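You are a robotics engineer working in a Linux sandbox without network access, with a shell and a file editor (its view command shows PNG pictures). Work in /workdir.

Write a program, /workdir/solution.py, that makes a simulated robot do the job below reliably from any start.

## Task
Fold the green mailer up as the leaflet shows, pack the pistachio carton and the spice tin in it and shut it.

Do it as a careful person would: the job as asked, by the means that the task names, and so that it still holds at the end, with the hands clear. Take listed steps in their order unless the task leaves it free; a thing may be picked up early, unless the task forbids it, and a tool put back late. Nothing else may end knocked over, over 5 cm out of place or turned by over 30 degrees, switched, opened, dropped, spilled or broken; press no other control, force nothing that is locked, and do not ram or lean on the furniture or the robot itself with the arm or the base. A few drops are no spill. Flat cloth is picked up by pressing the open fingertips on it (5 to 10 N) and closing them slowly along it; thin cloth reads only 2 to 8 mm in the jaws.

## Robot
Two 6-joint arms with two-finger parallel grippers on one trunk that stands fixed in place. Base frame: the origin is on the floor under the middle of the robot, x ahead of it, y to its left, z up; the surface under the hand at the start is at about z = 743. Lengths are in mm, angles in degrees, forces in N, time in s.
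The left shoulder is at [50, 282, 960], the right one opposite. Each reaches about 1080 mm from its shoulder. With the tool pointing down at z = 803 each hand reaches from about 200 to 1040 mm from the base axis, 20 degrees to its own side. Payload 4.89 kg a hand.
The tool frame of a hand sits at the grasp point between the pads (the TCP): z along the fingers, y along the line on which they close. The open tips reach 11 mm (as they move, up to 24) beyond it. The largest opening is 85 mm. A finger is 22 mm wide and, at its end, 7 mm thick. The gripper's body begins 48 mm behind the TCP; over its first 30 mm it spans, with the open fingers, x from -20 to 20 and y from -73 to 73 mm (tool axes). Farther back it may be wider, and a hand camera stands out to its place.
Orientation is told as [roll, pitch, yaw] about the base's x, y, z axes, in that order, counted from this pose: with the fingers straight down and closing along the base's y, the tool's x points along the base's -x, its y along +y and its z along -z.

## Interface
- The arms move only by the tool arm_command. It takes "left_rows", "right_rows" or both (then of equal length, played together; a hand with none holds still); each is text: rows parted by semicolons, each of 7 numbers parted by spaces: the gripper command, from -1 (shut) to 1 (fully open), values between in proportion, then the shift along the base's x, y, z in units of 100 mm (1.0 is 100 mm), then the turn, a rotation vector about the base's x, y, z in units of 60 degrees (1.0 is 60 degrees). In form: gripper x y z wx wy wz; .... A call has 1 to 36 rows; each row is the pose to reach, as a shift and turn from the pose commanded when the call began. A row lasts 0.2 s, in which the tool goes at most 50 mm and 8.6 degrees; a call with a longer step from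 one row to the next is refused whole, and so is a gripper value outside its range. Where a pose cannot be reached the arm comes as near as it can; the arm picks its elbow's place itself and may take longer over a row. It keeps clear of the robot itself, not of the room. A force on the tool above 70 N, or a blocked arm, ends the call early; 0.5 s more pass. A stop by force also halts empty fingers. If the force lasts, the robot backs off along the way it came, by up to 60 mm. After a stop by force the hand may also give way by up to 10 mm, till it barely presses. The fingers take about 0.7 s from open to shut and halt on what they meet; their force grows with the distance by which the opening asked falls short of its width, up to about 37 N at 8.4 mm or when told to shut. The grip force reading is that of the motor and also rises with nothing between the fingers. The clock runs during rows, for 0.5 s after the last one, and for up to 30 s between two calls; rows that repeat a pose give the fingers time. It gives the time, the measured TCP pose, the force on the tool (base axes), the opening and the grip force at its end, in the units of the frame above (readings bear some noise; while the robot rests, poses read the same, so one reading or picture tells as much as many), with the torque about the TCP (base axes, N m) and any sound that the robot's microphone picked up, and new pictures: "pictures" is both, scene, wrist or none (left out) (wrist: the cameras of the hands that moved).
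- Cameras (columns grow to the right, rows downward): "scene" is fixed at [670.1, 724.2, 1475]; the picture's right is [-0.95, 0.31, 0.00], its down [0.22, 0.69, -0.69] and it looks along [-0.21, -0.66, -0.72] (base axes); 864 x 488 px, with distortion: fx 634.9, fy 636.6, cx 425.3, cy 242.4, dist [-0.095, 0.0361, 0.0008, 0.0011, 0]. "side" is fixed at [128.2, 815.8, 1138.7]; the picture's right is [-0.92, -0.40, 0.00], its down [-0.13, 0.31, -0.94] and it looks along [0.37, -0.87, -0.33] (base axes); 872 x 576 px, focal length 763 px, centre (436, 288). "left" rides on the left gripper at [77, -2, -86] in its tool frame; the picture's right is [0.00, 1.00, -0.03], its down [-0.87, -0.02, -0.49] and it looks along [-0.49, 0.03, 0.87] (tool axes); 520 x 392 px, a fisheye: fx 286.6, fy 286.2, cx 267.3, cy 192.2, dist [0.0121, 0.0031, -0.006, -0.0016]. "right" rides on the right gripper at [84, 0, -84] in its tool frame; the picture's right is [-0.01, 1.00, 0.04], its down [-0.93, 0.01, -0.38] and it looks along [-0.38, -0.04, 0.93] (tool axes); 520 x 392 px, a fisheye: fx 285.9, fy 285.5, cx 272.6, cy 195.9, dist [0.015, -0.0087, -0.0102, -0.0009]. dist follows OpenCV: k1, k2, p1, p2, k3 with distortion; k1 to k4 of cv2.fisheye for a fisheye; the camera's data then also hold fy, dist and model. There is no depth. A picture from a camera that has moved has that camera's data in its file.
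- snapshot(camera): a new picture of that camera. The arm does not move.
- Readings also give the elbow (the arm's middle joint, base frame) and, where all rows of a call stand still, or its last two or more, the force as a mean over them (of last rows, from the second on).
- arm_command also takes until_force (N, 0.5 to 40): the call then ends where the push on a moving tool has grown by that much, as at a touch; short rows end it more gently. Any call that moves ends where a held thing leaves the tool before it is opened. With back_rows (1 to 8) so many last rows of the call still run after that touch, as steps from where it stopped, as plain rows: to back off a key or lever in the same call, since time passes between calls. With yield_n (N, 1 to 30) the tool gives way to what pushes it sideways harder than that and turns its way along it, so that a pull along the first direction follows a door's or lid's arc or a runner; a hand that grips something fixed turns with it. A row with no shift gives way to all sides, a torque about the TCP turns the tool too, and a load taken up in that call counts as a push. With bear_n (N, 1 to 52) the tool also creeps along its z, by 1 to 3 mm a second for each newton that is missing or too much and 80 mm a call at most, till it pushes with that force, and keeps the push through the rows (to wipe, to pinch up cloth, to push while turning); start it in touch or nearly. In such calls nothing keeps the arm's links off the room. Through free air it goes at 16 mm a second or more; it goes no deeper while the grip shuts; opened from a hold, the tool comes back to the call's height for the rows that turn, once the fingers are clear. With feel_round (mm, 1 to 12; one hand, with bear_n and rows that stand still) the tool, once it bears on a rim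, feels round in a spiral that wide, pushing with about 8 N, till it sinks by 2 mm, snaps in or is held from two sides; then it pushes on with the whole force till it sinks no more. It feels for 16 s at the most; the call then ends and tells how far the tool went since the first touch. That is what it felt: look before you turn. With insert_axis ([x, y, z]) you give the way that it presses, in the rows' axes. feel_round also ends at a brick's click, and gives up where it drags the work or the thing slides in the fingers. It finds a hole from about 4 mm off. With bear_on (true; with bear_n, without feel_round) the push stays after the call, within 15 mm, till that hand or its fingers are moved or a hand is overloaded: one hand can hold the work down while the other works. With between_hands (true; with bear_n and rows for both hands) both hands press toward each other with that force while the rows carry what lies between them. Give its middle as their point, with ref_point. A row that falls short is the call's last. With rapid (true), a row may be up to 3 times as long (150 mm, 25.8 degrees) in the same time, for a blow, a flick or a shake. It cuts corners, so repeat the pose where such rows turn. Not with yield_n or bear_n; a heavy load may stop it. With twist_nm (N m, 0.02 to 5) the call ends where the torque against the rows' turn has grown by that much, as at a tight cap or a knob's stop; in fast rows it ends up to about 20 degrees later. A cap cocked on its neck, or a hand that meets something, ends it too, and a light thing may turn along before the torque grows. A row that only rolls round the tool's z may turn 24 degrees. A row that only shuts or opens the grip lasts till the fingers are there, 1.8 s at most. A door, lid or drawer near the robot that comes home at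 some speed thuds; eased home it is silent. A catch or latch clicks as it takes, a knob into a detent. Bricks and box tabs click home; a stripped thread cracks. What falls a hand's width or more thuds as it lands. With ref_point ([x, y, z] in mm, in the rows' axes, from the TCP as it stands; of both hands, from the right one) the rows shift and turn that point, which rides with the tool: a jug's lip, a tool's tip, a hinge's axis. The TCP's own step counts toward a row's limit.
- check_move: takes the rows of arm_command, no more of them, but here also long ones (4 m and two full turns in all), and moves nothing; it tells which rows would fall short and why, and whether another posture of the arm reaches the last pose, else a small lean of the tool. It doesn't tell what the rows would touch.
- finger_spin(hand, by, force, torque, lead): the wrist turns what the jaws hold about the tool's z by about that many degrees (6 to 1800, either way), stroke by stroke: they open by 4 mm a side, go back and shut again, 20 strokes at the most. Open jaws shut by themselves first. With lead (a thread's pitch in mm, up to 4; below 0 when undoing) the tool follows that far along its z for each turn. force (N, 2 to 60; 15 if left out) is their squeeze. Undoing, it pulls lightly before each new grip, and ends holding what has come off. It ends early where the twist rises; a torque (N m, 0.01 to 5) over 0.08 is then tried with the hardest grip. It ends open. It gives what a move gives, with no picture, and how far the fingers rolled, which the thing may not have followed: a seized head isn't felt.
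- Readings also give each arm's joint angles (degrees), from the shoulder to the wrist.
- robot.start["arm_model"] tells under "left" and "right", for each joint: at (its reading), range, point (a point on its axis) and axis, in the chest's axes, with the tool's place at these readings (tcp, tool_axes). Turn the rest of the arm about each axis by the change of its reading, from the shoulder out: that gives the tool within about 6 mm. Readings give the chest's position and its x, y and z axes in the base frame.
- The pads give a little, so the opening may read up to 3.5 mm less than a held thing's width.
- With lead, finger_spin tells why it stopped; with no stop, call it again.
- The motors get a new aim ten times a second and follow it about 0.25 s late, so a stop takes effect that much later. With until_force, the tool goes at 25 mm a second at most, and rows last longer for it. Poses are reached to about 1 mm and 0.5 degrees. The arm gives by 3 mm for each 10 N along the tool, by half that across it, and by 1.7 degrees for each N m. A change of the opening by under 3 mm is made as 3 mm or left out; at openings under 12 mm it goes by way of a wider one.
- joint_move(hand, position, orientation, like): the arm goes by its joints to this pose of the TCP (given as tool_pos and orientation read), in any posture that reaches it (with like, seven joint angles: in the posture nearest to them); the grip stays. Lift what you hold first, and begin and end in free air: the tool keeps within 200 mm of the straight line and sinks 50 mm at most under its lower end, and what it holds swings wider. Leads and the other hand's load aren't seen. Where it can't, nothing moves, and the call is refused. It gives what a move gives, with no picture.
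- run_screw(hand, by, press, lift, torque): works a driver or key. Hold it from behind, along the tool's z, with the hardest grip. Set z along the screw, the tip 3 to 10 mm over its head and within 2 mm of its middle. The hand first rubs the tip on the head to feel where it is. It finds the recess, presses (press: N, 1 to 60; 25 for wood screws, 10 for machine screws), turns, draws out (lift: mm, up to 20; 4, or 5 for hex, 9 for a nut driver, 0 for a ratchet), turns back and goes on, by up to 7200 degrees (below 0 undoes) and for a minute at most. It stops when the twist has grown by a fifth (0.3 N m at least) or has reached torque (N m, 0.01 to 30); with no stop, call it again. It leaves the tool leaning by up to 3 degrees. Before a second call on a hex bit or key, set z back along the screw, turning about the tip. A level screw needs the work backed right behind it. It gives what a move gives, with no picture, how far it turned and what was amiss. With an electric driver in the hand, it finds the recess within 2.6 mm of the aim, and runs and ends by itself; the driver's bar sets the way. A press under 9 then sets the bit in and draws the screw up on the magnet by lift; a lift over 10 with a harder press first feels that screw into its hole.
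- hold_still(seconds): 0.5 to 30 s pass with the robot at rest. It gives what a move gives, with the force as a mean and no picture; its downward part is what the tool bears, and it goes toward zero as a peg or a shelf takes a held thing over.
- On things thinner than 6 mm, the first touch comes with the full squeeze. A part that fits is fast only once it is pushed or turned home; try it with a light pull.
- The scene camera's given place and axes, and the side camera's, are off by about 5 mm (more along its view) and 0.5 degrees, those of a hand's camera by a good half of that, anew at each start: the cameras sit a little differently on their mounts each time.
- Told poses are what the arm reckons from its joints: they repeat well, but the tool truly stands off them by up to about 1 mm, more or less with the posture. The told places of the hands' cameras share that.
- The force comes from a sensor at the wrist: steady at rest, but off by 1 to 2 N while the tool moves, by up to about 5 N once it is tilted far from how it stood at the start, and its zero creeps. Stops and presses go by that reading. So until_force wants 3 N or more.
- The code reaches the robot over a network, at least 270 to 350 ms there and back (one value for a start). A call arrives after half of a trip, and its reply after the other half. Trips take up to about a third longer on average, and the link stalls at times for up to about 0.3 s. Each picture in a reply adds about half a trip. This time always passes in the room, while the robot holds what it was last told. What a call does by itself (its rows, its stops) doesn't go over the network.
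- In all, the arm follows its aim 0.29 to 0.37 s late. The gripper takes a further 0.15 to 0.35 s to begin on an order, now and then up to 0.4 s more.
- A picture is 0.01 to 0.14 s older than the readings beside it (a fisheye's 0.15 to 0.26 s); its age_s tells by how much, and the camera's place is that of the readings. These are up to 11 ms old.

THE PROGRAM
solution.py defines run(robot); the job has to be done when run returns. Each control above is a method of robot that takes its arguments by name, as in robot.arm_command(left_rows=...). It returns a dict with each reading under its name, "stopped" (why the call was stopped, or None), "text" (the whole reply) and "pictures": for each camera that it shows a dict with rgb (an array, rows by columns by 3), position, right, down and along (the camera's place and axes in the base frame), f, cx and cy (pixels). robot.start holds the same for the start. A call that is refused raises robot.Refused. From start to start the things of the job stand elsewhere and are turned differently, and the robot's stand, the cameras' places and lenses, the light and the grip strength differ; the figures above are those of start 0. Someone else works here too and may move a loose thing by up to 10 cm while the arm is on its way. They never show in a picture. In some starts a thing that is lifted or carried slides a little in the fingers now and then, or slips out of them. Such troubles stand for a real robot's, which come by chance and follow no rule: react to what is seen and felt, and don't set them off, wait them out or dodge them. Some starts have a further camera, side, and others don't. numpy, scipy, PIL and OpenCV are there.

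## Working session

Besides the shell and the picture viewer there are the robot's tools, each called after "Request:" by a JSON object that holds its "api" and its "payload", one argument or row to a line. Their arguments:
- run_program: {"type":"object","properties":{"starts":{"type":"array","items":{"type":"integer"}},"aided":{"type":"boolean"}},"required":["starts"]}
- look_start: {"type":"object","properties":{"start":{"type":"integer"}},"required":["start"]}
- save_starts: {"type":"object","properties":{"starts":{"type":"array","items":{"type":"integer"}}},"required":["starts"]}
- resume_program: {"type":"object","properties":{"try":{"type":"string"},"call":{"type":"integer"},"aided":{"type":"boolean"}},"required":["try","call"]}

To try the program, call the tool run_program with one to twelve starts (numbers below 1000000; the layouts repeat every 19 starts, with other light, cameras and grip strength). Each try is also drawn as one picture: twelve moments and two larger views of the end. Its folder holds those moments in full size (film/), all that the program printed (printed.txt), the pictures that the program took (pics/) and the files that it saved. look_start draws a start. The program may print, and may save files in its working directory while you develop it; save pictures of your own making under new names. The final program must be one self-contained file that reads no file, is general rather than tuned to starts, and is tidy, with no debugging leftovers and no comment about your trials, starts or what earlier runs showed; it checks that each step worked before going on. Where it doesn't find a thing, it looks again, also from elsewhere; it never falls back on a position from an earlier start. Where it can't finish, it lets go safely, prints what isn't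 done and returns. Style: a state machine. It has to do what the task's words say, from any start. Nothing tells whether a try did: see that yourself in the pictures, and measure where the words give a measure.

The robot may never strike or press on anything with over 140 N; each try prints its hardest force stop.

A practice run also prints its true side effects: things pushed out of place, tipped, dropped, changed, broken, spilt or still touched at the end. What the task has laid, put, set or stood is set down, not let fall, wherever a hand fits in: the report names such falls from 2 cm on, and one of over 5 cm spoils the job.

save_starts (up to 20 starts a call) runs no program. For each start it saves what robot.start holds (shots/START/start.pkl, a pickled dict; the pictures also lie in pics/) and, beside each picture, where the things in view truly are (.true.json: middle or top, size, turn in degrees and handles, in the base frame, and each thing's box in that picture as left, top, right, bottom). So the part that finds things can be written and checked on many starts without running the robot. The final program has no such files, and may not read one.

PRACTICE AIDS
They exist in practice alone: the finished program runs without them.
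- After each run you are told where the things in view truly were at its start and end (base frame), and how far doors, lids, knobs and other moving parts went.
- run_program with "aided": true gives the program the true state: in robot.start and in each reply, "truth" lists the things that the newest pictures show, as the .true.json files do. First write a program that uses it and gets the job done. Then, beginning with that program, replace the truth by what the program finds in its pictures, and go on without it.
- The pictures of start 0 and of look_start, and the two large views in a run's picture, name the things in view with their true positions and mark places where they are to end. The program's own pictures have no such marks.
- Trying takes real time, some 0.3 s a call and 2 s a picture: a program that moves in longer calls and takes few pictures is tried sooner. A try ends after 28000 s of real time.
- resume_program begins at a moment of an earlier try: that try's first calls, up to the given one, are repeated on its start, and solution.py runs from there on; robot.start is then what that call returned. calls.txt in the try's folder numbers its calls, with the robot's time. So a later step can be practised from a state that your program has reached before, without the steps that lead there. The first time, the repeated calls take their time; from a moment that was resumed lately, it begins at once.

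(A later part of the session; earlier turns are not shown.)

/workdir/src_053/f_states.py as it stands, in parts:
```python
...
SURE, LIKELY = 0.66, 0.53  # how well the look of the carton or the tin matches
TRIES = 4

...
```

Request:
{"api": "run_program", "payload": {
  "starts": [39,46,52,44]
}}

```text
start 39: the program ran to its end; ended at 910 s after 423 calls; force stops 0; side effects: none; picture: runs/054_start39/film.png
truly, at the start (base frame, mm): green mailer middle [484.0, 28.0, 751.0], turned -85.0 degrees; pistachio carton middle [471.0, 373.0, 759.0], turned 35.0 degrees; green mailer inside top [488.0, 28.0, 753.0], turned -85.0 degrees; spice tin middle [543.0, -266.0, 758.0], turned -43.0 degrees; green mailer right inner wall middle [499.0, -163.0, 751.0], turned to 0.0 degrees (shut 90.0, open 0.0); green mailer right wall top middle [496.0, -130.0, 751.0], turned to 0.0 degrees (shut 90.0, open 0.0); green mailer right outer wall middle [494.0, -96.0, 751.0], turned to -0.0 degrees (shut 90.0, open 0.0); green mailer right back ear middle [578.0, -80.0, 751.0], turned to 0.0 degrees (shut 90.0, open 0.0); green mailer right front ear middle [408.0, -93.0, 751.0], turned to -0.0 degrees (shut 90.0, open 0.0); green mailer right lid wing middle [665.0, -63.0, 751.0], turned to 0.0 degrees (shut 90.0, open 0.0); green mailer back wall middle [571.0, 35.0, 751.0], turned to -0.0 degrees (shut 90.0, open 0.0); green mailer front wall middle [397.0, 21.0, 751.0], turned to 0.0 degrees (shut 90.0, open 0.0); green mailer lid middle [656.0, 42.0, 751.0], turned to -0.0 degrees (shut 90.0, open 0.0); green mailer left lid wing middle [648.0, 146.0, 751.0], turned to 0.0 degrees (shut 90.0, open 0.0); green mailer tuck flap middle [737.0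, 48.0, 751.0], turned to -0.0 degrees (shut 90.0, open 0.0); green mailer left back ear middle [560.0, 149.0, 751.0], turned to 0.0 degrees (shut 90.0, open 0.0)
truly, at the end (base frame, mm): green mailer middle [597.0, 47.0, 751.0], turned -82.0 degrees; pistachio carton middle [596.0, 64.0, 762.0], turned 8.0 degrees; green mailer inside top [601.0, 48.0, 753.0], turned -82.0 degrees; spice tin middle [623.0, -1.0, 761.0], turned -12.0 degrees; green mailer right wall top middle [609.0, -42.0, 812.0], turned to 92.0 degrees (shut 90.0, open 0.0); green mailer left wall top middle [584.0, 136.0, 812.0], turned to 92.7 degrees (shut 90.0, open 0.0); green mailer right front ear middle [578.0, -47.0, 781.0], turned to 89.5 degrees (shut 90.0, open 0.0); green mailer left front ear middle [552.0, 132.0, 781.0], turned to 89.5 degrees (shut 90.0, open 0.0); green mailer right lid wing middle [609.0, -35.0, 787.0], turned to 89.0 degrees (shut 90.0, open 0.0); green mailer right outer wall middle [610.0, -46.0, 782.0], turned to 89.6 degrees (shut 90.0, open 0.0); green mailer left lid wing middle [586.0, 129.0, 787.0], turned to 89.0 degrees (shut 90.0, open 0.0); green mailer left outer wall middle [583.0, 140.0, 782.0], turned to 89.6 degrees (shut 90.0, open 0.0); green mailer right inner wall middle [609.0, -39.0, 782.0], turned to 87.3 degrees (shut 90.0, open 0.0); green mailer left inner wall middle [584.0, 132.0, 782.0], turned to 86.7 degrees (shut 90.0, open 0.0); green mailer right back ear middle [640.0, -38.0, 780.0], turned to 89.5 degrees (shut 90.0, open 0.0); green mailer left back ear middle [615.0, 141.0, 780.0], turned to 89.5 degrees (shut 90.0, open 0.0)
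truly, parts that move: green mailer right inner wall turns from 90 (shut) to 0 (open) degrees: 0 at the start, 0 to 116.5 on the way, 87.3 at the end; green mailer right wall top turns from 90 (shut) to 0 (open) degrees: 0 at the start, -0.2 to 93.2 on the way, 92 at the end; green mailer right outer wall turns from 90 (shut) to 0 (open) degrees: -0 at the start, -0.1 to 90.5 on the way, 89.6 at the end; green mailer right back ear turns from 90 (shut) to 0 (open) degrees: 0 at the start, -1.2 to 137.9 on the way, 89.5 at the end; green mailer right front ear turns from 90 (shut) to 0 (open) degrees: -0 at the start, -3.5 to 140.3 on the way, 89.5 at the end; green mailer right lid wing turns from 90 (shut) to 0 (open) degrees: 0 at the start, -0.8 to 94.3 on the way, 89 at the end; green mailer back wall turns from 90 (shut) to 0 (open) degrees: -0 at the start, -0 to 135.2 on the way, 91.3 at the end; green mailer front wall turns from 90 (shut) to 0 (open) degrees: 0 at the start, 0 to 139 on the way, 89.2 at the end
pack carton: a finger came down on something
The mailer is folded, packed and shut.

start 46: the program ran to its end; ended at 963 s after 444 calls; force stops 0; side effects: none; picture: runs/054_start46/film.png
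truly, at the start (base frame, mm): green mailer middle [722.0, -55.0, 743.0], turned -12.0 degrees; pistachio carton middle [556.0, 238.0, 751.0], turned -77.0 degrees; green mailer inside top [723.0, -51.0, 745.0], turned -12.0 degrees; spice tin middle [821.0, -237.0, 751.0], turned -49.0 degrees; green mailer left lid wing middle [655.0, 136.0, 743.0], turned to 0.0 degrees (shut 90.0, open 0.0); green mailer left back ear middle [627.0, 52.0, 743.0], turned to 0.0 degrees (shut 90.0, open 0.0); green mailer left inner wall middle [535.0, -16.0, 743.0], turned to 0.0 degrees (shut 90.0, open 0.0); green mailer left wall top middle [568.0, -23.0, 743.0], turned to 0.0 degrees (shut 90.0, open 0.0); green mailer left outer wall middle [601.0, -30.0, 743.0], turned to -0.0 degrees (shut 90.0, open 0.0); green mailer lid middle [758.0, 114.0, 743.0], turned to -0.0 degrees (shut 90.0, open 0.0); green mailer front wall middle [705.0, -140.0, 743.0], turned to 0.0 degrees (shut 90.0, open 0.0); green mailer tuck flap middle [774.0, 194.0, 743.0], turned to -0.0 degrees (shut 90.0, open 0.0); green mailer back wall middle [740.0, 31.0, 743.0], turned to -0.0 degrees (shut 90.0, open 0.0); green mailer left front ear middle [592.0, -115.0, 743.0], turned to -0.0 degrees (shut 90.0, open 0.0); green mailer right front ear middle [817.0, -162.0, 743.0], turned to -0.0 degrees (shut 90.0, open 0.0); green mailer right outer wall middle [844.0, -80.0, 743.0], turned to -0.0 degrees (shut 90.0, open 0.0)
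truly, at the end (base frame, mm): green mailer middle [670.0, -44.0, 743.0], turned -78.0 degrees; pistachio carton middle [664.0, -28.0, 754.0], turned -168.0 degrees; green mailer inside top [674.0, -43.0, 745.0], turned -78.0 degrees; spice tin middle [697.0, -85.0, 754.0], turned -45.0 degrees; green mailer right wall top middle [689.0, -132.0, 804.0], turned to 91.5 degrees (shut 90.0, open 0.0); green mailer left wall top middle [651.0, 44.0, 804.0], turned to 92.7 degrees (shut 90.0, open 0.0); green mailer left front ear middle [620.0, 38.0, 773.0], turned to 89.5 degrees (shut 90.0, open 0.0); green mailer right front ear middle [658.0, -139.0, 773.0], turned to 89.5 degrees (shut 90.0, open 0.0); green mailer right lid wing middle [688.0, -124.0, 780.0], turned to 89.0 degrees (shut 90.0, open 0.0); green mailer left lid wing middle [654.0, 37.0, 780.0], turned to 89.0 degrees (shut 90.0, open 0.0); green mailer right outer wall middle [690.0, -135.0, 774.0], turned to 89.5 degrees (shut 90.0, open 0.0); green mailer left outer wall middle [651.0, 48.0, 774.0], turned to 89.6 degrees (shut 90.0, open 0.0); green mailer right inner wall middle [689.0, -128.0, 774.0], turned to 87.8 degrees (shut 90.0, open 0.0); green mailer left inner wall middle [652.0, 41.0, 774.0], turned to 86.6 degrees (shut 90.0, open 0.0); green mailer right back ear middle [720.0, -125.0, 772.0], turned to 89.5 degrees (shut 90.0, open 0.0); green mailer left back ear middle [682.0, 51.0, 772.0], turned to 89.5 degrees (shut 90.0, open 0.0)
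truly, parts that move: green mailer left lid wing turns from 90 (shut) to 0 (open) degrees: 0 at the start, -0.3 to 92.8 on the way, 89 at the end; green mailer left back ear turns from 90 (shut) to 0 (open) degrees: 0 at the start, -1.2 to 137.1 on the way, 89.5 at the end; green mailer left inner wall turns from 90 (shut) to 0 (open) degrees: 0 at the start, 0 to 110.8 on the way, 86.6 at the end; green mailer left wall top turns from 90 (shut) to 0 (open) degrees: 0 at the start, -0.2 to 93.9 on the way, 92.7 at the end; green mailer left outer wall turns from 90 (shut) to 0 (open) degrees: -0 at the start, -0 to 92.6 on the way, 89.6 at the end; green mailer lid turns from 90 (shut) to 0 (open) degrees: -0 at the start, -1.4 to 91.2 on the way, 91.2 at the end; green mailer front wall turns from 90 (shut) to 0 (open) degrees: 0 at the start, 0 to 139.2 on the way, 89.2 at the end; green mailer tuck flap turns from 90 (shut) to 0 (open) degrees: -0 at the start, -0 to 117.5 on the way, 88.4 at the end
The mailer is folded, packed and shut.

start 52: the program ran to its end; ended at 1148 s after 537 calls; force stops 0; side effects: none; picture: runs/054_start52/film.png
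truly, at the start (base frame, mm): green mailer middle [419.0, -257.0, 737.0], turned -55.0 degrees; pistachio carton middle [513.0, 53.0, 745.0], turned -99.0 degrees; green mailer inside top [423.0, -255.0, 739.0], turned -55.0 degrees; spice tin middle [381.0, -501.0, 745.0], turned -107.0 degrees; green mailer left lid wing middle [502.0, -72.0, 737.0], turned to 0.0 degrees (shut 90.0, open 0.0); green mailer left back ear middle [424.0, -114.0, 737.0], turned to 0.0 degrees (shut 90.0, open 0.0); green mailer lid middle [561.0, -159.0, 737.0], turned to -0.0 degrees (shut 90.0, open 0.0); green mailer back wall middle [491.0, -207.0, 737.0], turned to -0.0 degrees (shut 90.0, open 0.0); green mailer left outer wall middle [349.0, -155.0, 737.0], turned to -0.0 degrees (shut 90.0, open 0.0); green mailer left wall top middle [330.0, -127.0, 737.0], turned to 0.0 degrees (shut 90.0, open 0.0); green mailer left inner wall middle [311.0, -100.0, 737.0], turned to 0.0 degrees (shut 90.0, open 0.0); green mailer tuck flap middle [628.0, -112.0, 737.0], turned to -0.0 degrees (shut 90.0, open 0.0); green mailer left front ear middle [284.0, -211.0, 737.0], turned to -0.0 degrees (shut 90.0, open 0.0); green mailer right lid wing middle [621.0, -244.0, 737.0], turned to 0.0 degrees (shut 90.0, open 0.0); green mailer right back ear middle [555.0, -303.0, 737.0], turned to 0.0 degrees (shut 90.0, open 0.0); green mailer front wall middle [348.0, -306.0, 737.0], turned to 0.0 degrees (shut 90.0, open 0.0)
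truly, at the end (base frame, mm): green mailer middle [579.0, -168.0, 737.0], turned -93.0 degrees; pistachio carton middle [580.0, -152.0, 748.0], turned -4.0 degrees; green mailer inside top [583.0, -168.0, 739.0], turned -93.0 degrees; spice tin middle [597.0, -219.0, 748.0], turned -26.0 degrees; green mailer right wall top middle [574.0, -258.0, 798.0], turned to 92.7 degrees (shut 90.0, open 0.0); green mailer left wall top middle [583.0, -78.0, 798.0], turned to 92.0 degrees (shut 90.0, open 0.0); green mailer right front ear middle [542.0, -256.0, 767.0], turned to 89.5 degrees (shut 90.0, open 0.0); green mailer left front ear middle [551.0, -76.0, 767.0], turned to 89.5 degrees (shut 90.0, open 0.0); green mailer right lid wing middle [575.0, -250.0, 774.0], turned to 89.0 degrees (shut 90.0, open 0.0); green mailer left lid wing middle [583.0, -86.0, 774.0], turned to 89.0 degrees (shut 90.0, open 0.0); green mailer right outer wall middle [574.0, -261.0, 768.0], turned to 89.6 degrees (shut 90.0, open 0.0); green mailer left outer wall middle [583.0, -75.0, 768.0], turned to 89.6 degrees (shut 90.0, open 0.0); green mailer right inner wall middle [574.0, -254.0, 768.0], turned to 86.6 degrees (shut 90.0, open 0.0); green mailer left inner wall middle [583.0, -82.0, 768.0], turned to 87.4 degrees (shut 90.0, open 0.0); green mailer left back ear middle [614.0, -80.0, 766.0], turned to 89.5 degrees (shut 90.0, open 0.0); green mailer right back ear middle [605.0, -260.0, 766.0], turned to 89.5 degrees (shut 90.0, open 0.0)
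truly, parts that move: green mailer left lid wing turns from 90 (shut) to 0 (open) degrees: 0 at the start, -0.1 to 93.6 on the way, 89 at the end; green mailer left back ear turns from 90 (shut) to 0 (open) degrees: 0 at the start, -1.1 to 138.4 on the way, 89.5 at the end; green mailer lid turns from 90 (shut) to 0 (open) degrees: -0 at the start, -1.6 to 91.2 on the way, 91.2 at the end; green mailer back wall turns from 90 (shut) to 0 (open) degrees: -0 at the start, -0 to 135.2 on the way, 91.3 at the end; green mailer left outer wall turns from 90 (shut) to 0 (open) degrees: -0 at the start, -0 to 92.1 on the way, 89.6 at the end; green mailer left wall top turns from 90 (shut) to 0 (open) degrees: 0 at the start, -0.2 to 93.2 on the way, 92 at the end; green mailer left inner wall turns from 90 (shut) to 0 (open) degrees: 0 at the start, 0 to 109.8 on the way, 87.4 at the end; green mailer tuck flap turns from 90 (shut) to 0 (open) degrees: -0 at the start, -0 to 120.7 on the way, 88.4 at the end
square blank: stopped in row 6 (right hand): the held thing left the tool; the commanded pose is now the measured one
square blank: stopped in row 1 (right hand): the held thing left the tool; the commanded pose is now the measured one
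The mailer is folded, packed and shut.

start 44: the program ran to its end; ended at 955 s after 424 calls; force stops 0; side effects: none; picture: runs/054_start44/film.png
truly, at the start (base frame, mm): green mailer middle [641.0, 20.0, 747.0], turned -67.0 degrees; pistachio carton middle [449.0, 217.0, 754.0], turned 83.0 degrees; green mailer inside top [644.0, 21.0, 749.0], turned -67.0 degrees; spice tin middle [854.0, -258.0, 754.0], turned -72.0 degrees; green mailer right front ear middle [607.0, -119.0, 747.0], turned to -0.0 degrees (shut 90.0, open 0.0); green mailer left inner wall middle [566.0, 196.0, 747.0], turned to 0.0 degrees (shut 90.0, open 0.0); green mailer right inner wall middle [715.0, -156.0, 747.0], turned to 0.0 degrees (shut 90.0, open 0.0); green mailer left wall top middle [579.0, 165.0, 747.0], turned to 0.0 degrees (shut 90.0, open 0.0); green mailer right wall top middle [702.0, -125.0, 747.0], turned to 0.0 degrees (shut 90.0, open 0.0); green mailer left back ear middle [674.0, 159.0, 747.0], turned to 0.0 degrees (shut 90.0, open 0.0); green mailer left outer wall middle [592.0, 134.0, 747.0], turned to -0.0 degrees (shut 90.0, open 0.0); green mailer right outer wall middle [689.0, -94.0, 747.0], turned to -0.0 degrees (shut 90.0, open 0.0); green mailer left lid wing middle [759.0, 184.0, 747.0], turned to 0.0 degrees (shut 90.0, open 0.0); green mailer left front ear middle [517.0, 92.0, 747.0], turned to -0.0 degrees (shut 90.0, open 0.0); green mailer back wall middle [721.0, 54.0, 747.0], turned to -0.0 degrees (shut 90.0, open 0.0); green mailer right back ear middle [764.0, -52.0, 747.0], turned to 0.0 degrees (shut 90.0, open 0.0)
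truly, at the end (base frame, mm): green mailer middle [653.0, 14.0, 747.0], turned -77.0 degrees; pistachio carton middle [649.0, 32.0, 757.0], turned -168.0 degrees; green mailer inside top [657.0, 15.0, 749.0], turned -77.0 degrees; spice tin middle [685.0, -26.0, 757.0], turned -26.0 degrees; green mailer right wall top middle [673.0, -74.0, 808.0], turned to 91.4 degrees (shut 90.0, open 0.0); green mailer left wall top middle [634.0, 102.0, 808.0], turned to 92.7 degrees (shut 90.0, open 0.0); green mailer left front ear middle [603.0, 95.0, 777.0], turned to 89.5 degrees (shut 90.0, open 0.0); green mailer right front ear middle [642.0, -81.0, 777.0], turned to 89.5 degrees (shut 90.0, open 0.0); green mailer right lid wing middle [672.0, -66.0, 784.0], turned to 89.0 degrees (shut 90.0, open 0.0); green mailer right outer wall middle [674.0, -77.0, 778.0], turned to 89.5 degrees (shut 90.0, open 0.0); green mailer left lid wing middle [636.0, 95.0, 784.0], turned to 89.0 degrees (shut 90.0, open 0.0); green mailer left outer wall middle [633.0, 105.0, 778.0], turned to 89.6 degrees (shut 90.0, open 0.0); green mailer right inner wall middle [672.0, -70.0, 778.0], turned to 87.9 degrees (shut 90.0, open 0.0); green mailer left inner wall middle [634.0, 99.0, 778.0], turned to 86.6 degrees (shut 90.0, open 0.0); green mailer right back ear middle [703.0, -67.0, 776.0], turned to 89.5 degrees (shut 90.0, open 0.0); green mailer left back ear middle [664.0, 109.0, 776.0], turned to 89.5 degrees (shut 90.0, open 0.0)
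truly, parts that move: green mailer right front ear turns from 90 (shut) to 0 (open) degrees: -0 at the start, -3.3 to 141.9 on the way, 89.5 at the end; green mailer left inner wall turns from 90 (shut) to 0 (open) degrees: 0 at the start, 0 to 110.8 on the way, 86.6 at the end; green mailer right inner wall turns from 90 (shut) to 0 (open) degrees: 0 at the start, 0 to 120.2 on the way, 87.9 at the end; green mailer left wall top turns from 90 (shut) to 0 (open) degrees: 0 at the start, -0.1 to 93.9 on the way, 92.7 at the end; green mailer right wall top turns from 90 (shut) to 0 (open) degrees: 0 at the start, -0.2 to 92.7 on the way, 91.4 at the end; green mailer left back ear turns from 90 (shut) to 0 (open) degrees: 0 at the start, -1.2 to 137.3 on the way, 89.5 at the end; green mailer left outer wall turns from 90 (shut) to 0 (open) degrees: -0 at the start, -0 to 92.4 on the way, 89.6 at the end; green mailer right outer wall turns from 90 (shut) to 0 (open) degrees: -0 at the start, -0.1 to 90.5 on the way, 89.5 at the end
The mailer is folded, packed and shut.
```

```bash
cd /workdir; for d in runs/054_*; do echo $d; cat $d/printed.txt; done
```

```text
runs/054_start39
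pack carton: a finger came down on something
The mailer is folded, packed and shut.
runs/054_start44
The mailer is folded, packed and shut.
runs/054_start46
The mailer is folded, packed and shut.
runs/054_start52
square blank: stopped in row 6 (right hand): the held thing left the tool; the commanded pose is now the measured one
square blank: stopped in row 1 (right hand): the held thing left the tool; the commanded pose is now the measured one
The mailer is folded, packed and shut.
```

View /workdir/runs/054_start52/film.png

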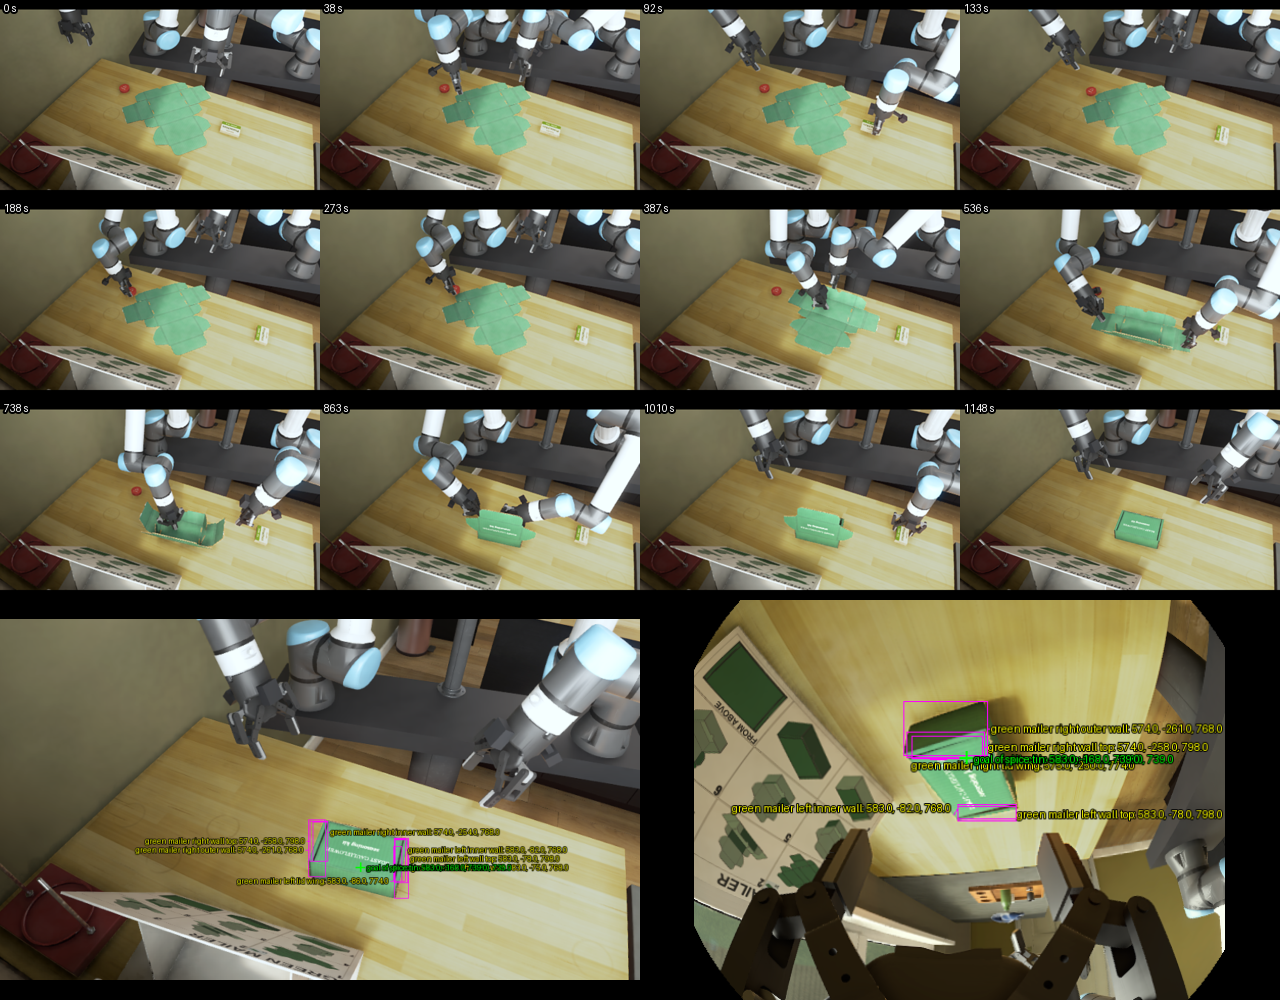

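```bash
cd /workdir; sed -n 20,75p runs/054_start52/calls.txt | cut -c1-200
```

```text
20 39.5 s snapshot
21 40.1 s snapshot
22 42.8 s arm_command
23 44.2 s hold_still
24 44.5 s snapshot
25 45.0 s snapshot
26 67.9 s check_move
27 71.1 s arm_command
28 72.5 s hold_still
29 72.8 s snapshot
30 73.9 s check_move
31 75.7 s arm_command
32 77.7 s arm_command
33 80.1 s arm_command
34 81.7 s arm_command
35 83.3 s arm_command
36 84.9 s arm_command
37 86.5 s arm_command
38 88.5 s arm_command
39 90.1 s arm_command
40 91.5 s arm_command
41 91.8 s check_move
42 95.4 s arm_command
43 96.5 s arm_command
44 98.2 s arm_command
45 100.2 s arm_command
46 101.8 s arm_command
47 106.1 s arm_command
48 107.4 s hold_still
49 107.7 s snapshot
50 108.2 s snapshot
51 109.2 s check_move
52 111.1 s arm_command
53 112.5 s hold_still
54 112.8 s snapshot
55 113.3 s check_move
56 115.1 s arm_command
57 117.1 s arm_command
58 119.5 s arm_command
59 121.1 s arm_command
60 122.6 s arm_command
61 124.2 s arm_command
62 125.6 s arm_command
63 126.0 s check_move
64 128.8 s arm_command
65 131.6 s arm_command
66 133.0 s hold_still
67 134.6 s arm_command
68 135.9 s hold_still
69 136.2 s snapshot
70 136.7 s snapshot
71 143.2 s arm_command
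72 144.6 s hold_still
73 144.9 s snapshot
74 145.4 s snapshot
75 151.5 s arm_command
```

```bash
cd /workdir && sed -i 's/^TRIES = 4/TRIES = 6/' src/f_states.py && ./full 4
```

```text
(no output)
```

Request:
{"api": "run_program", "payload": {
  "starts": [33,59,60,61,63,64,66,67,68,70],
  "aided": true
}}

```text
start 33: the program ran to its end; ended at 1254 s after 587 calls; force stops 0; side effects: none; picture: runs/055_start33/film.png
truly, at the start (base frame, mm): green mailer middle [419.0, -257.0, 737.0], turned -55.0 degrees; pistachio carton middle [513.0, 53.0, 745.0], turned -99.0 degrees; green mailer inside top [423.0, -255.0, 739.0], turned -55.0 degrees; spice tin middle [381.0, -501.0, 745.0], turned -107.0 degrees; green mailer left lid wing middle [502.0, -72.0, 737.0], turned to 0.0 degrees (shut 90.0, open 0.0); green mailer left back ear middle [424.0, -114.0, 737.0], turned to 0.0 degrees (shut 90.0, open 0.0); green mailer lid middle [561.0, -159.0, 737.0], turned to -0.0 degrees (shut 90.0, open 0.0); green mailer back wall middle [491.0, -207.0, 737.0], turned to -0.0 degrees (shut 90.0, open 0.0); green mailer right inner wall middle [528.0, -414.0, 737.0], turned to 0.0 degrees (shut 90.0, open 0.0); green mailer left outer wall middle [349.0, -155.0, 737.0], turned to -0.0 degrees (shut 90.0, open 0.0); green mailer left wall top middle [330.0, -127.0, 737.0], turned to 0.0 degrees (shut 90.0, open 0.0); green mailer left inner wall middle [311.0, -100.0, 737.0], turned to 0.0 degrees (shut 90.0, open 0.0); green mailer tuck flap middle [628.0, -112.0, 737.0], turned to -0.0 degrees (shut 90.0, open 0.0); green mailer right wall top middle [509.0, -387.0, 737.0], turned to 0.0 degrees (shut 90.0, open 0.0); green mailer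 right front ear middle [415.0, -400.0, 737.0], turned to -0.0 degrees (shut 90.0, open 0.0); green mailer right outer wall middle [490.0, -359.0, 737.0], turned to -0.0 degrees (shut 90.0, open 0.0)
truly, at the end (base frame, mm): green mailer middle [579.0, -180.0, 737.0], turned -93.0 degrees; pistachio carton middle [577.0, -163.0, 748.0], turned -4.0 degrees; green mailer inside top [583.0, -180.0, 739.0], turned -93.0 degrees; spice tin middle [598.0, -231.0, 748.0], turned -113.0 degrees; green mailer right wall top middle [575.0, -270.0, 798.0], turned to 92.7 degrees (shut 90.0, open 0.0); green mailer left wall top middle [584.0, -89.0, 798.0], turned to 91.2 degrees (shut 90.0, open 0.0); green mailer right front ear middle [543.0, -268.0, 767.0], turned to 89.5 degrees (shut 90.0, open 0.0); green mailer left front ear middle [552.0, -88.0, 767.0], turned to 89.5 degrees (shut 90.0, open 0.0); green mailer right lid wing middle [575.0, -262.0, 774.0], turned to 89.0 degrees (shut 90.0, open 0.0); green mailer right outer wall middle [574.0, -273.0, 768.0], turned to 89.6 degrees (shut 90.0, open 0.0); green mailer left lid wing middle [584.0, -97.0, 774.0], turned to 89.0 degrees (shut 90.0, open 0.0); green mailer left outer wall middle [584.0, -86.0, 768.0], turned to 89.5 degrees (shut 90.0, open 0.0); green mailer right inner wall middle [575.0, -266.0, 768.0], turned to 86.6 degrees (shut 90.0, open 0.0); green mailer left inner wall middle [583.0, -93.0, 768.0], turned to 88.1 degrees (shut 90.0, open 0.0); green mailer right back ear middle [605.0, -271.0, 766.0], turned to 89.5 degrees (shut 90.0, open 0.0); green mailer left back ear middle [614.0, -91.0, 766.0], turned to 89.5 degrees (shut 90.0, open 0.0)
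truly, parts that move: green mailer left lid wing turns from 90 (shut) to 0 (open) degrees: 0 at the start, -0.1 to 93.6 on the way, 89 at the end; green mailer left back ear turns from 90 (shut) to 0 (open) degrees: 0 at the start, -1 to 139 on the way, 89.5 at the end; green mailer lid turns from 90 (shut) to 0 (open) degrees: -0 at the start, -1.3 to 91.2 on the way, 91.2 at the end; green mailer back wall turns from 90 (shut) to 0 (open) degrees: -0 at the start, -0 to 135.1 on the way, 91.3 at the end; green mailer right inner wall turns from 90 (shut) to 0 (open) degrees: 0 at the start, 0 to 110.5 on the way, 86.6 at the end; green mailer left outer wall turns from 90 (shut) to 0 (open) degrees: -0 at the start, -0 to 91.4 on the way, 89.5 at the end; green mailer left wall top turns from 90 (shut) to 0 (open) degrees: 0 at the start, -0.1 to 92.4 on the way, 91.2 at the end; green mailer left inner wall turns from 90 (shut) to 0 (open) degrees: 0 at the start, 0 to 112.8 on the way, 88.1 at the end

start 59: the program ran to its end; ended at 952 s after 418 calls; force stops 0; side effects: none; picture: runs/055_start59/film.png
truly, at the start (base frame, mm): green mailer middle [521.0, 105.0, 741.0], turned -39.0 degrees; pistachio carton middle [415.0, 455.0, 748.0], turned 116.0 degrees; green mailer inside top [524.0, 109.0, 742.0], turned -39.0 degrees; spice tin middle [490.0, -196.0, 748.0], turned -97.0 degrees; green mailer right front ear middle [558.0, -33.0, 741.0], turned to -0.0 degrees (shut 90.0, open 0.0); green mailer right inner wall middle [671.0, -14.0, 741.0], turned to 0.0 degrees (shut 90.0, open 0.0); green mailer right wall top middle [645.0, 7.0, 741.0], turned to 0.0 degrees (shut 90.0, open 0.0); green mailer right outer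 wall middle [618.0, 28.0, 741.0], turned to -0.0 degrees (shut 90.0, open 0.0); green mailer left lid wing middle [548.0, 306.0, 741.0], turned to 0.0 degrees (shut 90.0, open 0.0); green mailer tuck flap middle [680.0, 304.0, 741.0], turned to -0.0 degrees (shut 90.0, open 0.0); green mailer right back ear middle [665.0, 100.0, 741.0], turned to 0.0 degrees (shut 90.0, open 0.0); green mailer front wall middle [467.0, 38.0, 741.0], turned to 0.0 degrees (shut 90.0, open 0.0); green mailer lid middle [629.0, 240.0, 741.0], turned to -0.0 degrees (shut 90.0, open 0.0); green mailer left back ear middle [485.0, 244.0, 741.0], turned to 0.0 degrees (shut 90.0, open 0.0); green mailer back wall middle [576.0, 173.0, 741.0], turned to -0.0 degrees (shut 90.0, open 0.0); green mailer right lid wing middle [711.0, 175.0, 741.0], turned to 0.0 degrees (shut 90.0, open 0.0)
truly, at the end (base frame, mm): green mailer middle [594.0, 139.0, 741.0], turned -82.0 degrees; pistachio carton middle [590.0, 157.0, 751.0], turned -171.0 degrees; green mailer inside top [597.0, 140.0, 742.0], turned -82.0 degrees; spice tin middle [623.0, 94.0, 751.0], turned -47.0 degrees; green mailer right wall top middle [606.0, 50.0, 802.0], turned to 91.0 degrees (shut 90.0, open 0.0); green mailer left wall top middle [581.0, 229.0, 801.0], turned to 92.4 degrees (shut 90.0, open 0.0); green mailer right front ear middle [575.0, 46.0, 770.0], turned to 89.5 degrees (shut 90.0, open 0.0); green mailer left front ear middle [549.0, 224.0, 770.0], turned to 89.5 degrees (shut 90.0, open 0.0); green mailer right lid wing middle [606.0, 58.0, 777.0], turned to 89.0 degrees (shut 90.0, open 0.0); green mailer right outer wall middle [607.0, 47.0, 771.0], turned to 89.5 degrees (shut 90.0, open 0.0);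 green mailer left lid wing middle [582.0, 221.0, 777.0], turned to 89.0 degrees (shut 90.0, open 0.0); green mailer left outer wall middle [580.0, 232.0, 771.0], turned to 89.6 degrees (shut 90.0, open 0.0); green mailer right inner wall middle [606.0, 54.0, 772.0], turned to 88.3 degrees (shut 90.0, open 0.0); green mailer left inner wall middle [581.0, 225.0, 771.0], turned to 86.9 degrees (shut 90.0, open 0.0); green mailer right back ear middle [637.0, 54.0, 769.0], turned to 89.5 degrees (shut 90.0, open 0.0); green mailer left back ear middle [611.0, 233.0, 769.0], turned to 89.5 degrees (shut 90.0, open 0.0)
truly, parts that move: green mailer right front ear turns from 90 (shut) to 0 (open) degrees: -0 at the start, -2.9 to 141.6 on the way, 89.5 at the end; green mailer right inner wall turns from 90 (shut) to 0 (open) degrees: 0 at the start, 0 to 116.8 on the way, 88.3 at the end; green mailer right wall top turns from 90 (shut) to 0 (open) degrees: 0 at the start, -0.2 to 92.2 on the way, 91 at the end; green mailer right outer wall turns from 90 (shut) to 0 (open) degrees: -0 at the start, -0 to 90.5 on the way, 89.5 at the end; green mailer left lid wing turns from 90 (shut) to 0 (open) degrees: 0 at the start, 0 to 93.2 on the way, 89 at the end; green mailer tuck flap turns from 90 (shut) to 0 (open) degrees: -0 at the start, -0 to 118.1 on the way, 88.3 at the end; green mailer right back ear turns from 90 (shut) to 0 (open) degrees: 0 at the start, -1.2 to 138.2 on the way, 89.5 at the end; green mailer front wall turns from 90 (shut) to 0 (open) degrees: 0 at the start, 0 to 138.4 on the way, 89.2 at the end

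start 60: the program ran to its end; ended at 1005 s after 445 calls; force stops 0; side effects: none; picture: runs/055_start60/film.png
truly, at the start (base frame, mm): green mailer middle [470.0, -15.0, 749.0], turned -61.0 degrees; pistachio carton middle [495.0, 254.0, 756.0], turned -83.0 degrees; green mailer inside top [473.0, -13.0, 750.0], turned -61.0 degrees; spice tin middle [428.0, -380.0, 756.0], turned -80.0 degrees; green mailer tuck flap middle [693.0, 107.0, 749.0], turned to -0.0 degrees (shut 90.0, open 0.0); green mailer left lid wing middle [571.0, 159.0, 749.0], turned to 0.0 degrees (shut 90.0, open 0.0); green mailer lid middle [621.0, 67.0, 749.0], turned to -0.0 degrees (shut 90.0, open 0.0); green mailer left back ear middle [490.0, 127.0, 749.0], turned to 0.0 degrees (shut 90.0, open 0.0); green mailer back wall middle [546.0, 27.0, 749.0], turned to -0.0 degrees (shut 90.0, open 0.0); green mailer right lid wing middle [672.0, -24.0, 749.0], turned to 0.0 degrees (shut 90.0, open 0.0); mailer leaflet middle [858.0, -174.0, 880.0], turned -104.0 degrees; green mailer right inner wall middle [561.0, -183.0, 749.0], turned to 0.0 degrees (shut 90.0, open 0.0); green mailer right back ear middle [600.0, -75.0, 749.0], turned to 0.0 degrees (shut 90.0, open 0.0); green mailer left outer wall middle [410.0, 94.0, 749.0], turned to -0.0 degrees (shut 90.0, open 0.0); green mailer right wall top middle [545.0, -154.0, 749.0], turned to 0.0 degrees (shut 90.0, open 0.0); green mailer left wall top middle [394.0, 123.0, 749.0], turned to 0.0 degrees (shut 90.0, open 0.0)
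truly, at the end (base frame, mm): green mailer middle [583.0, -25.0, 749.0], turned -93.0 degrees; pistachio carton middle [582.0, -8.0, 759.0], turned -3.0 degrees; green mailer inside top [587.0, -25.0, 750.0], turned -93.0 degrees; spice tin middle [599.0, -78.0, 759.0], turned -24.0 degrees; green mailer right wall top middle [578.0, -115.0, 810.0], turned to 92.6 degrees (shut 90.0, open 0.0); green mailer left wall top middle [588.0, 65.0, 810.0], turned to 92.7 degrees (shut 90.0, open 0.0); green mailer right front ear middle [546.0, -113.0, 778.0], turned to 89.5 degrees (shut 90.0, open 0.0); green mailer left front ear middle [557.0, 67.0, 778.0], turned to 89.5 degrees (shut 90.0, open 0.0); green mailer right lid wing middle [579.0, -107.0, 785.0], turned to 89.0 degrees (shut 90.0, open 0.0); green mailer right outer wall middle [578.0, -118.0, 779.0], turned to 89.6 degrees (shut 90.0, open 0.0); green mailer left lid wing middle [589.0, 57.0, 785.0], turned to 89.0 degrees (shut 90.0, open 0.0); green mailer left outer wall middle [589.0, 69.0, 779.0], turned to 89.6 degrees (shut 90.0, open 0.0); green mailer right inner wall middle [578.0, -111.0, 779.0], turned to 86.7 degrees (shut 90.0, open 0.0); green mailer left inner wall middle [588.0, 61.0, 779.0], turned to 86.7 degrees (shut 90.0, open 0.0); green mailer right back ear middle [609.0, -117.0, 777.0], turned to 89.5 degrees (shut 90.0, open 0.0); green mailer left back ear middle [619.0, 63.0, 777.0], turned to 89.5 degrees (shut 90.0, open 0.0)
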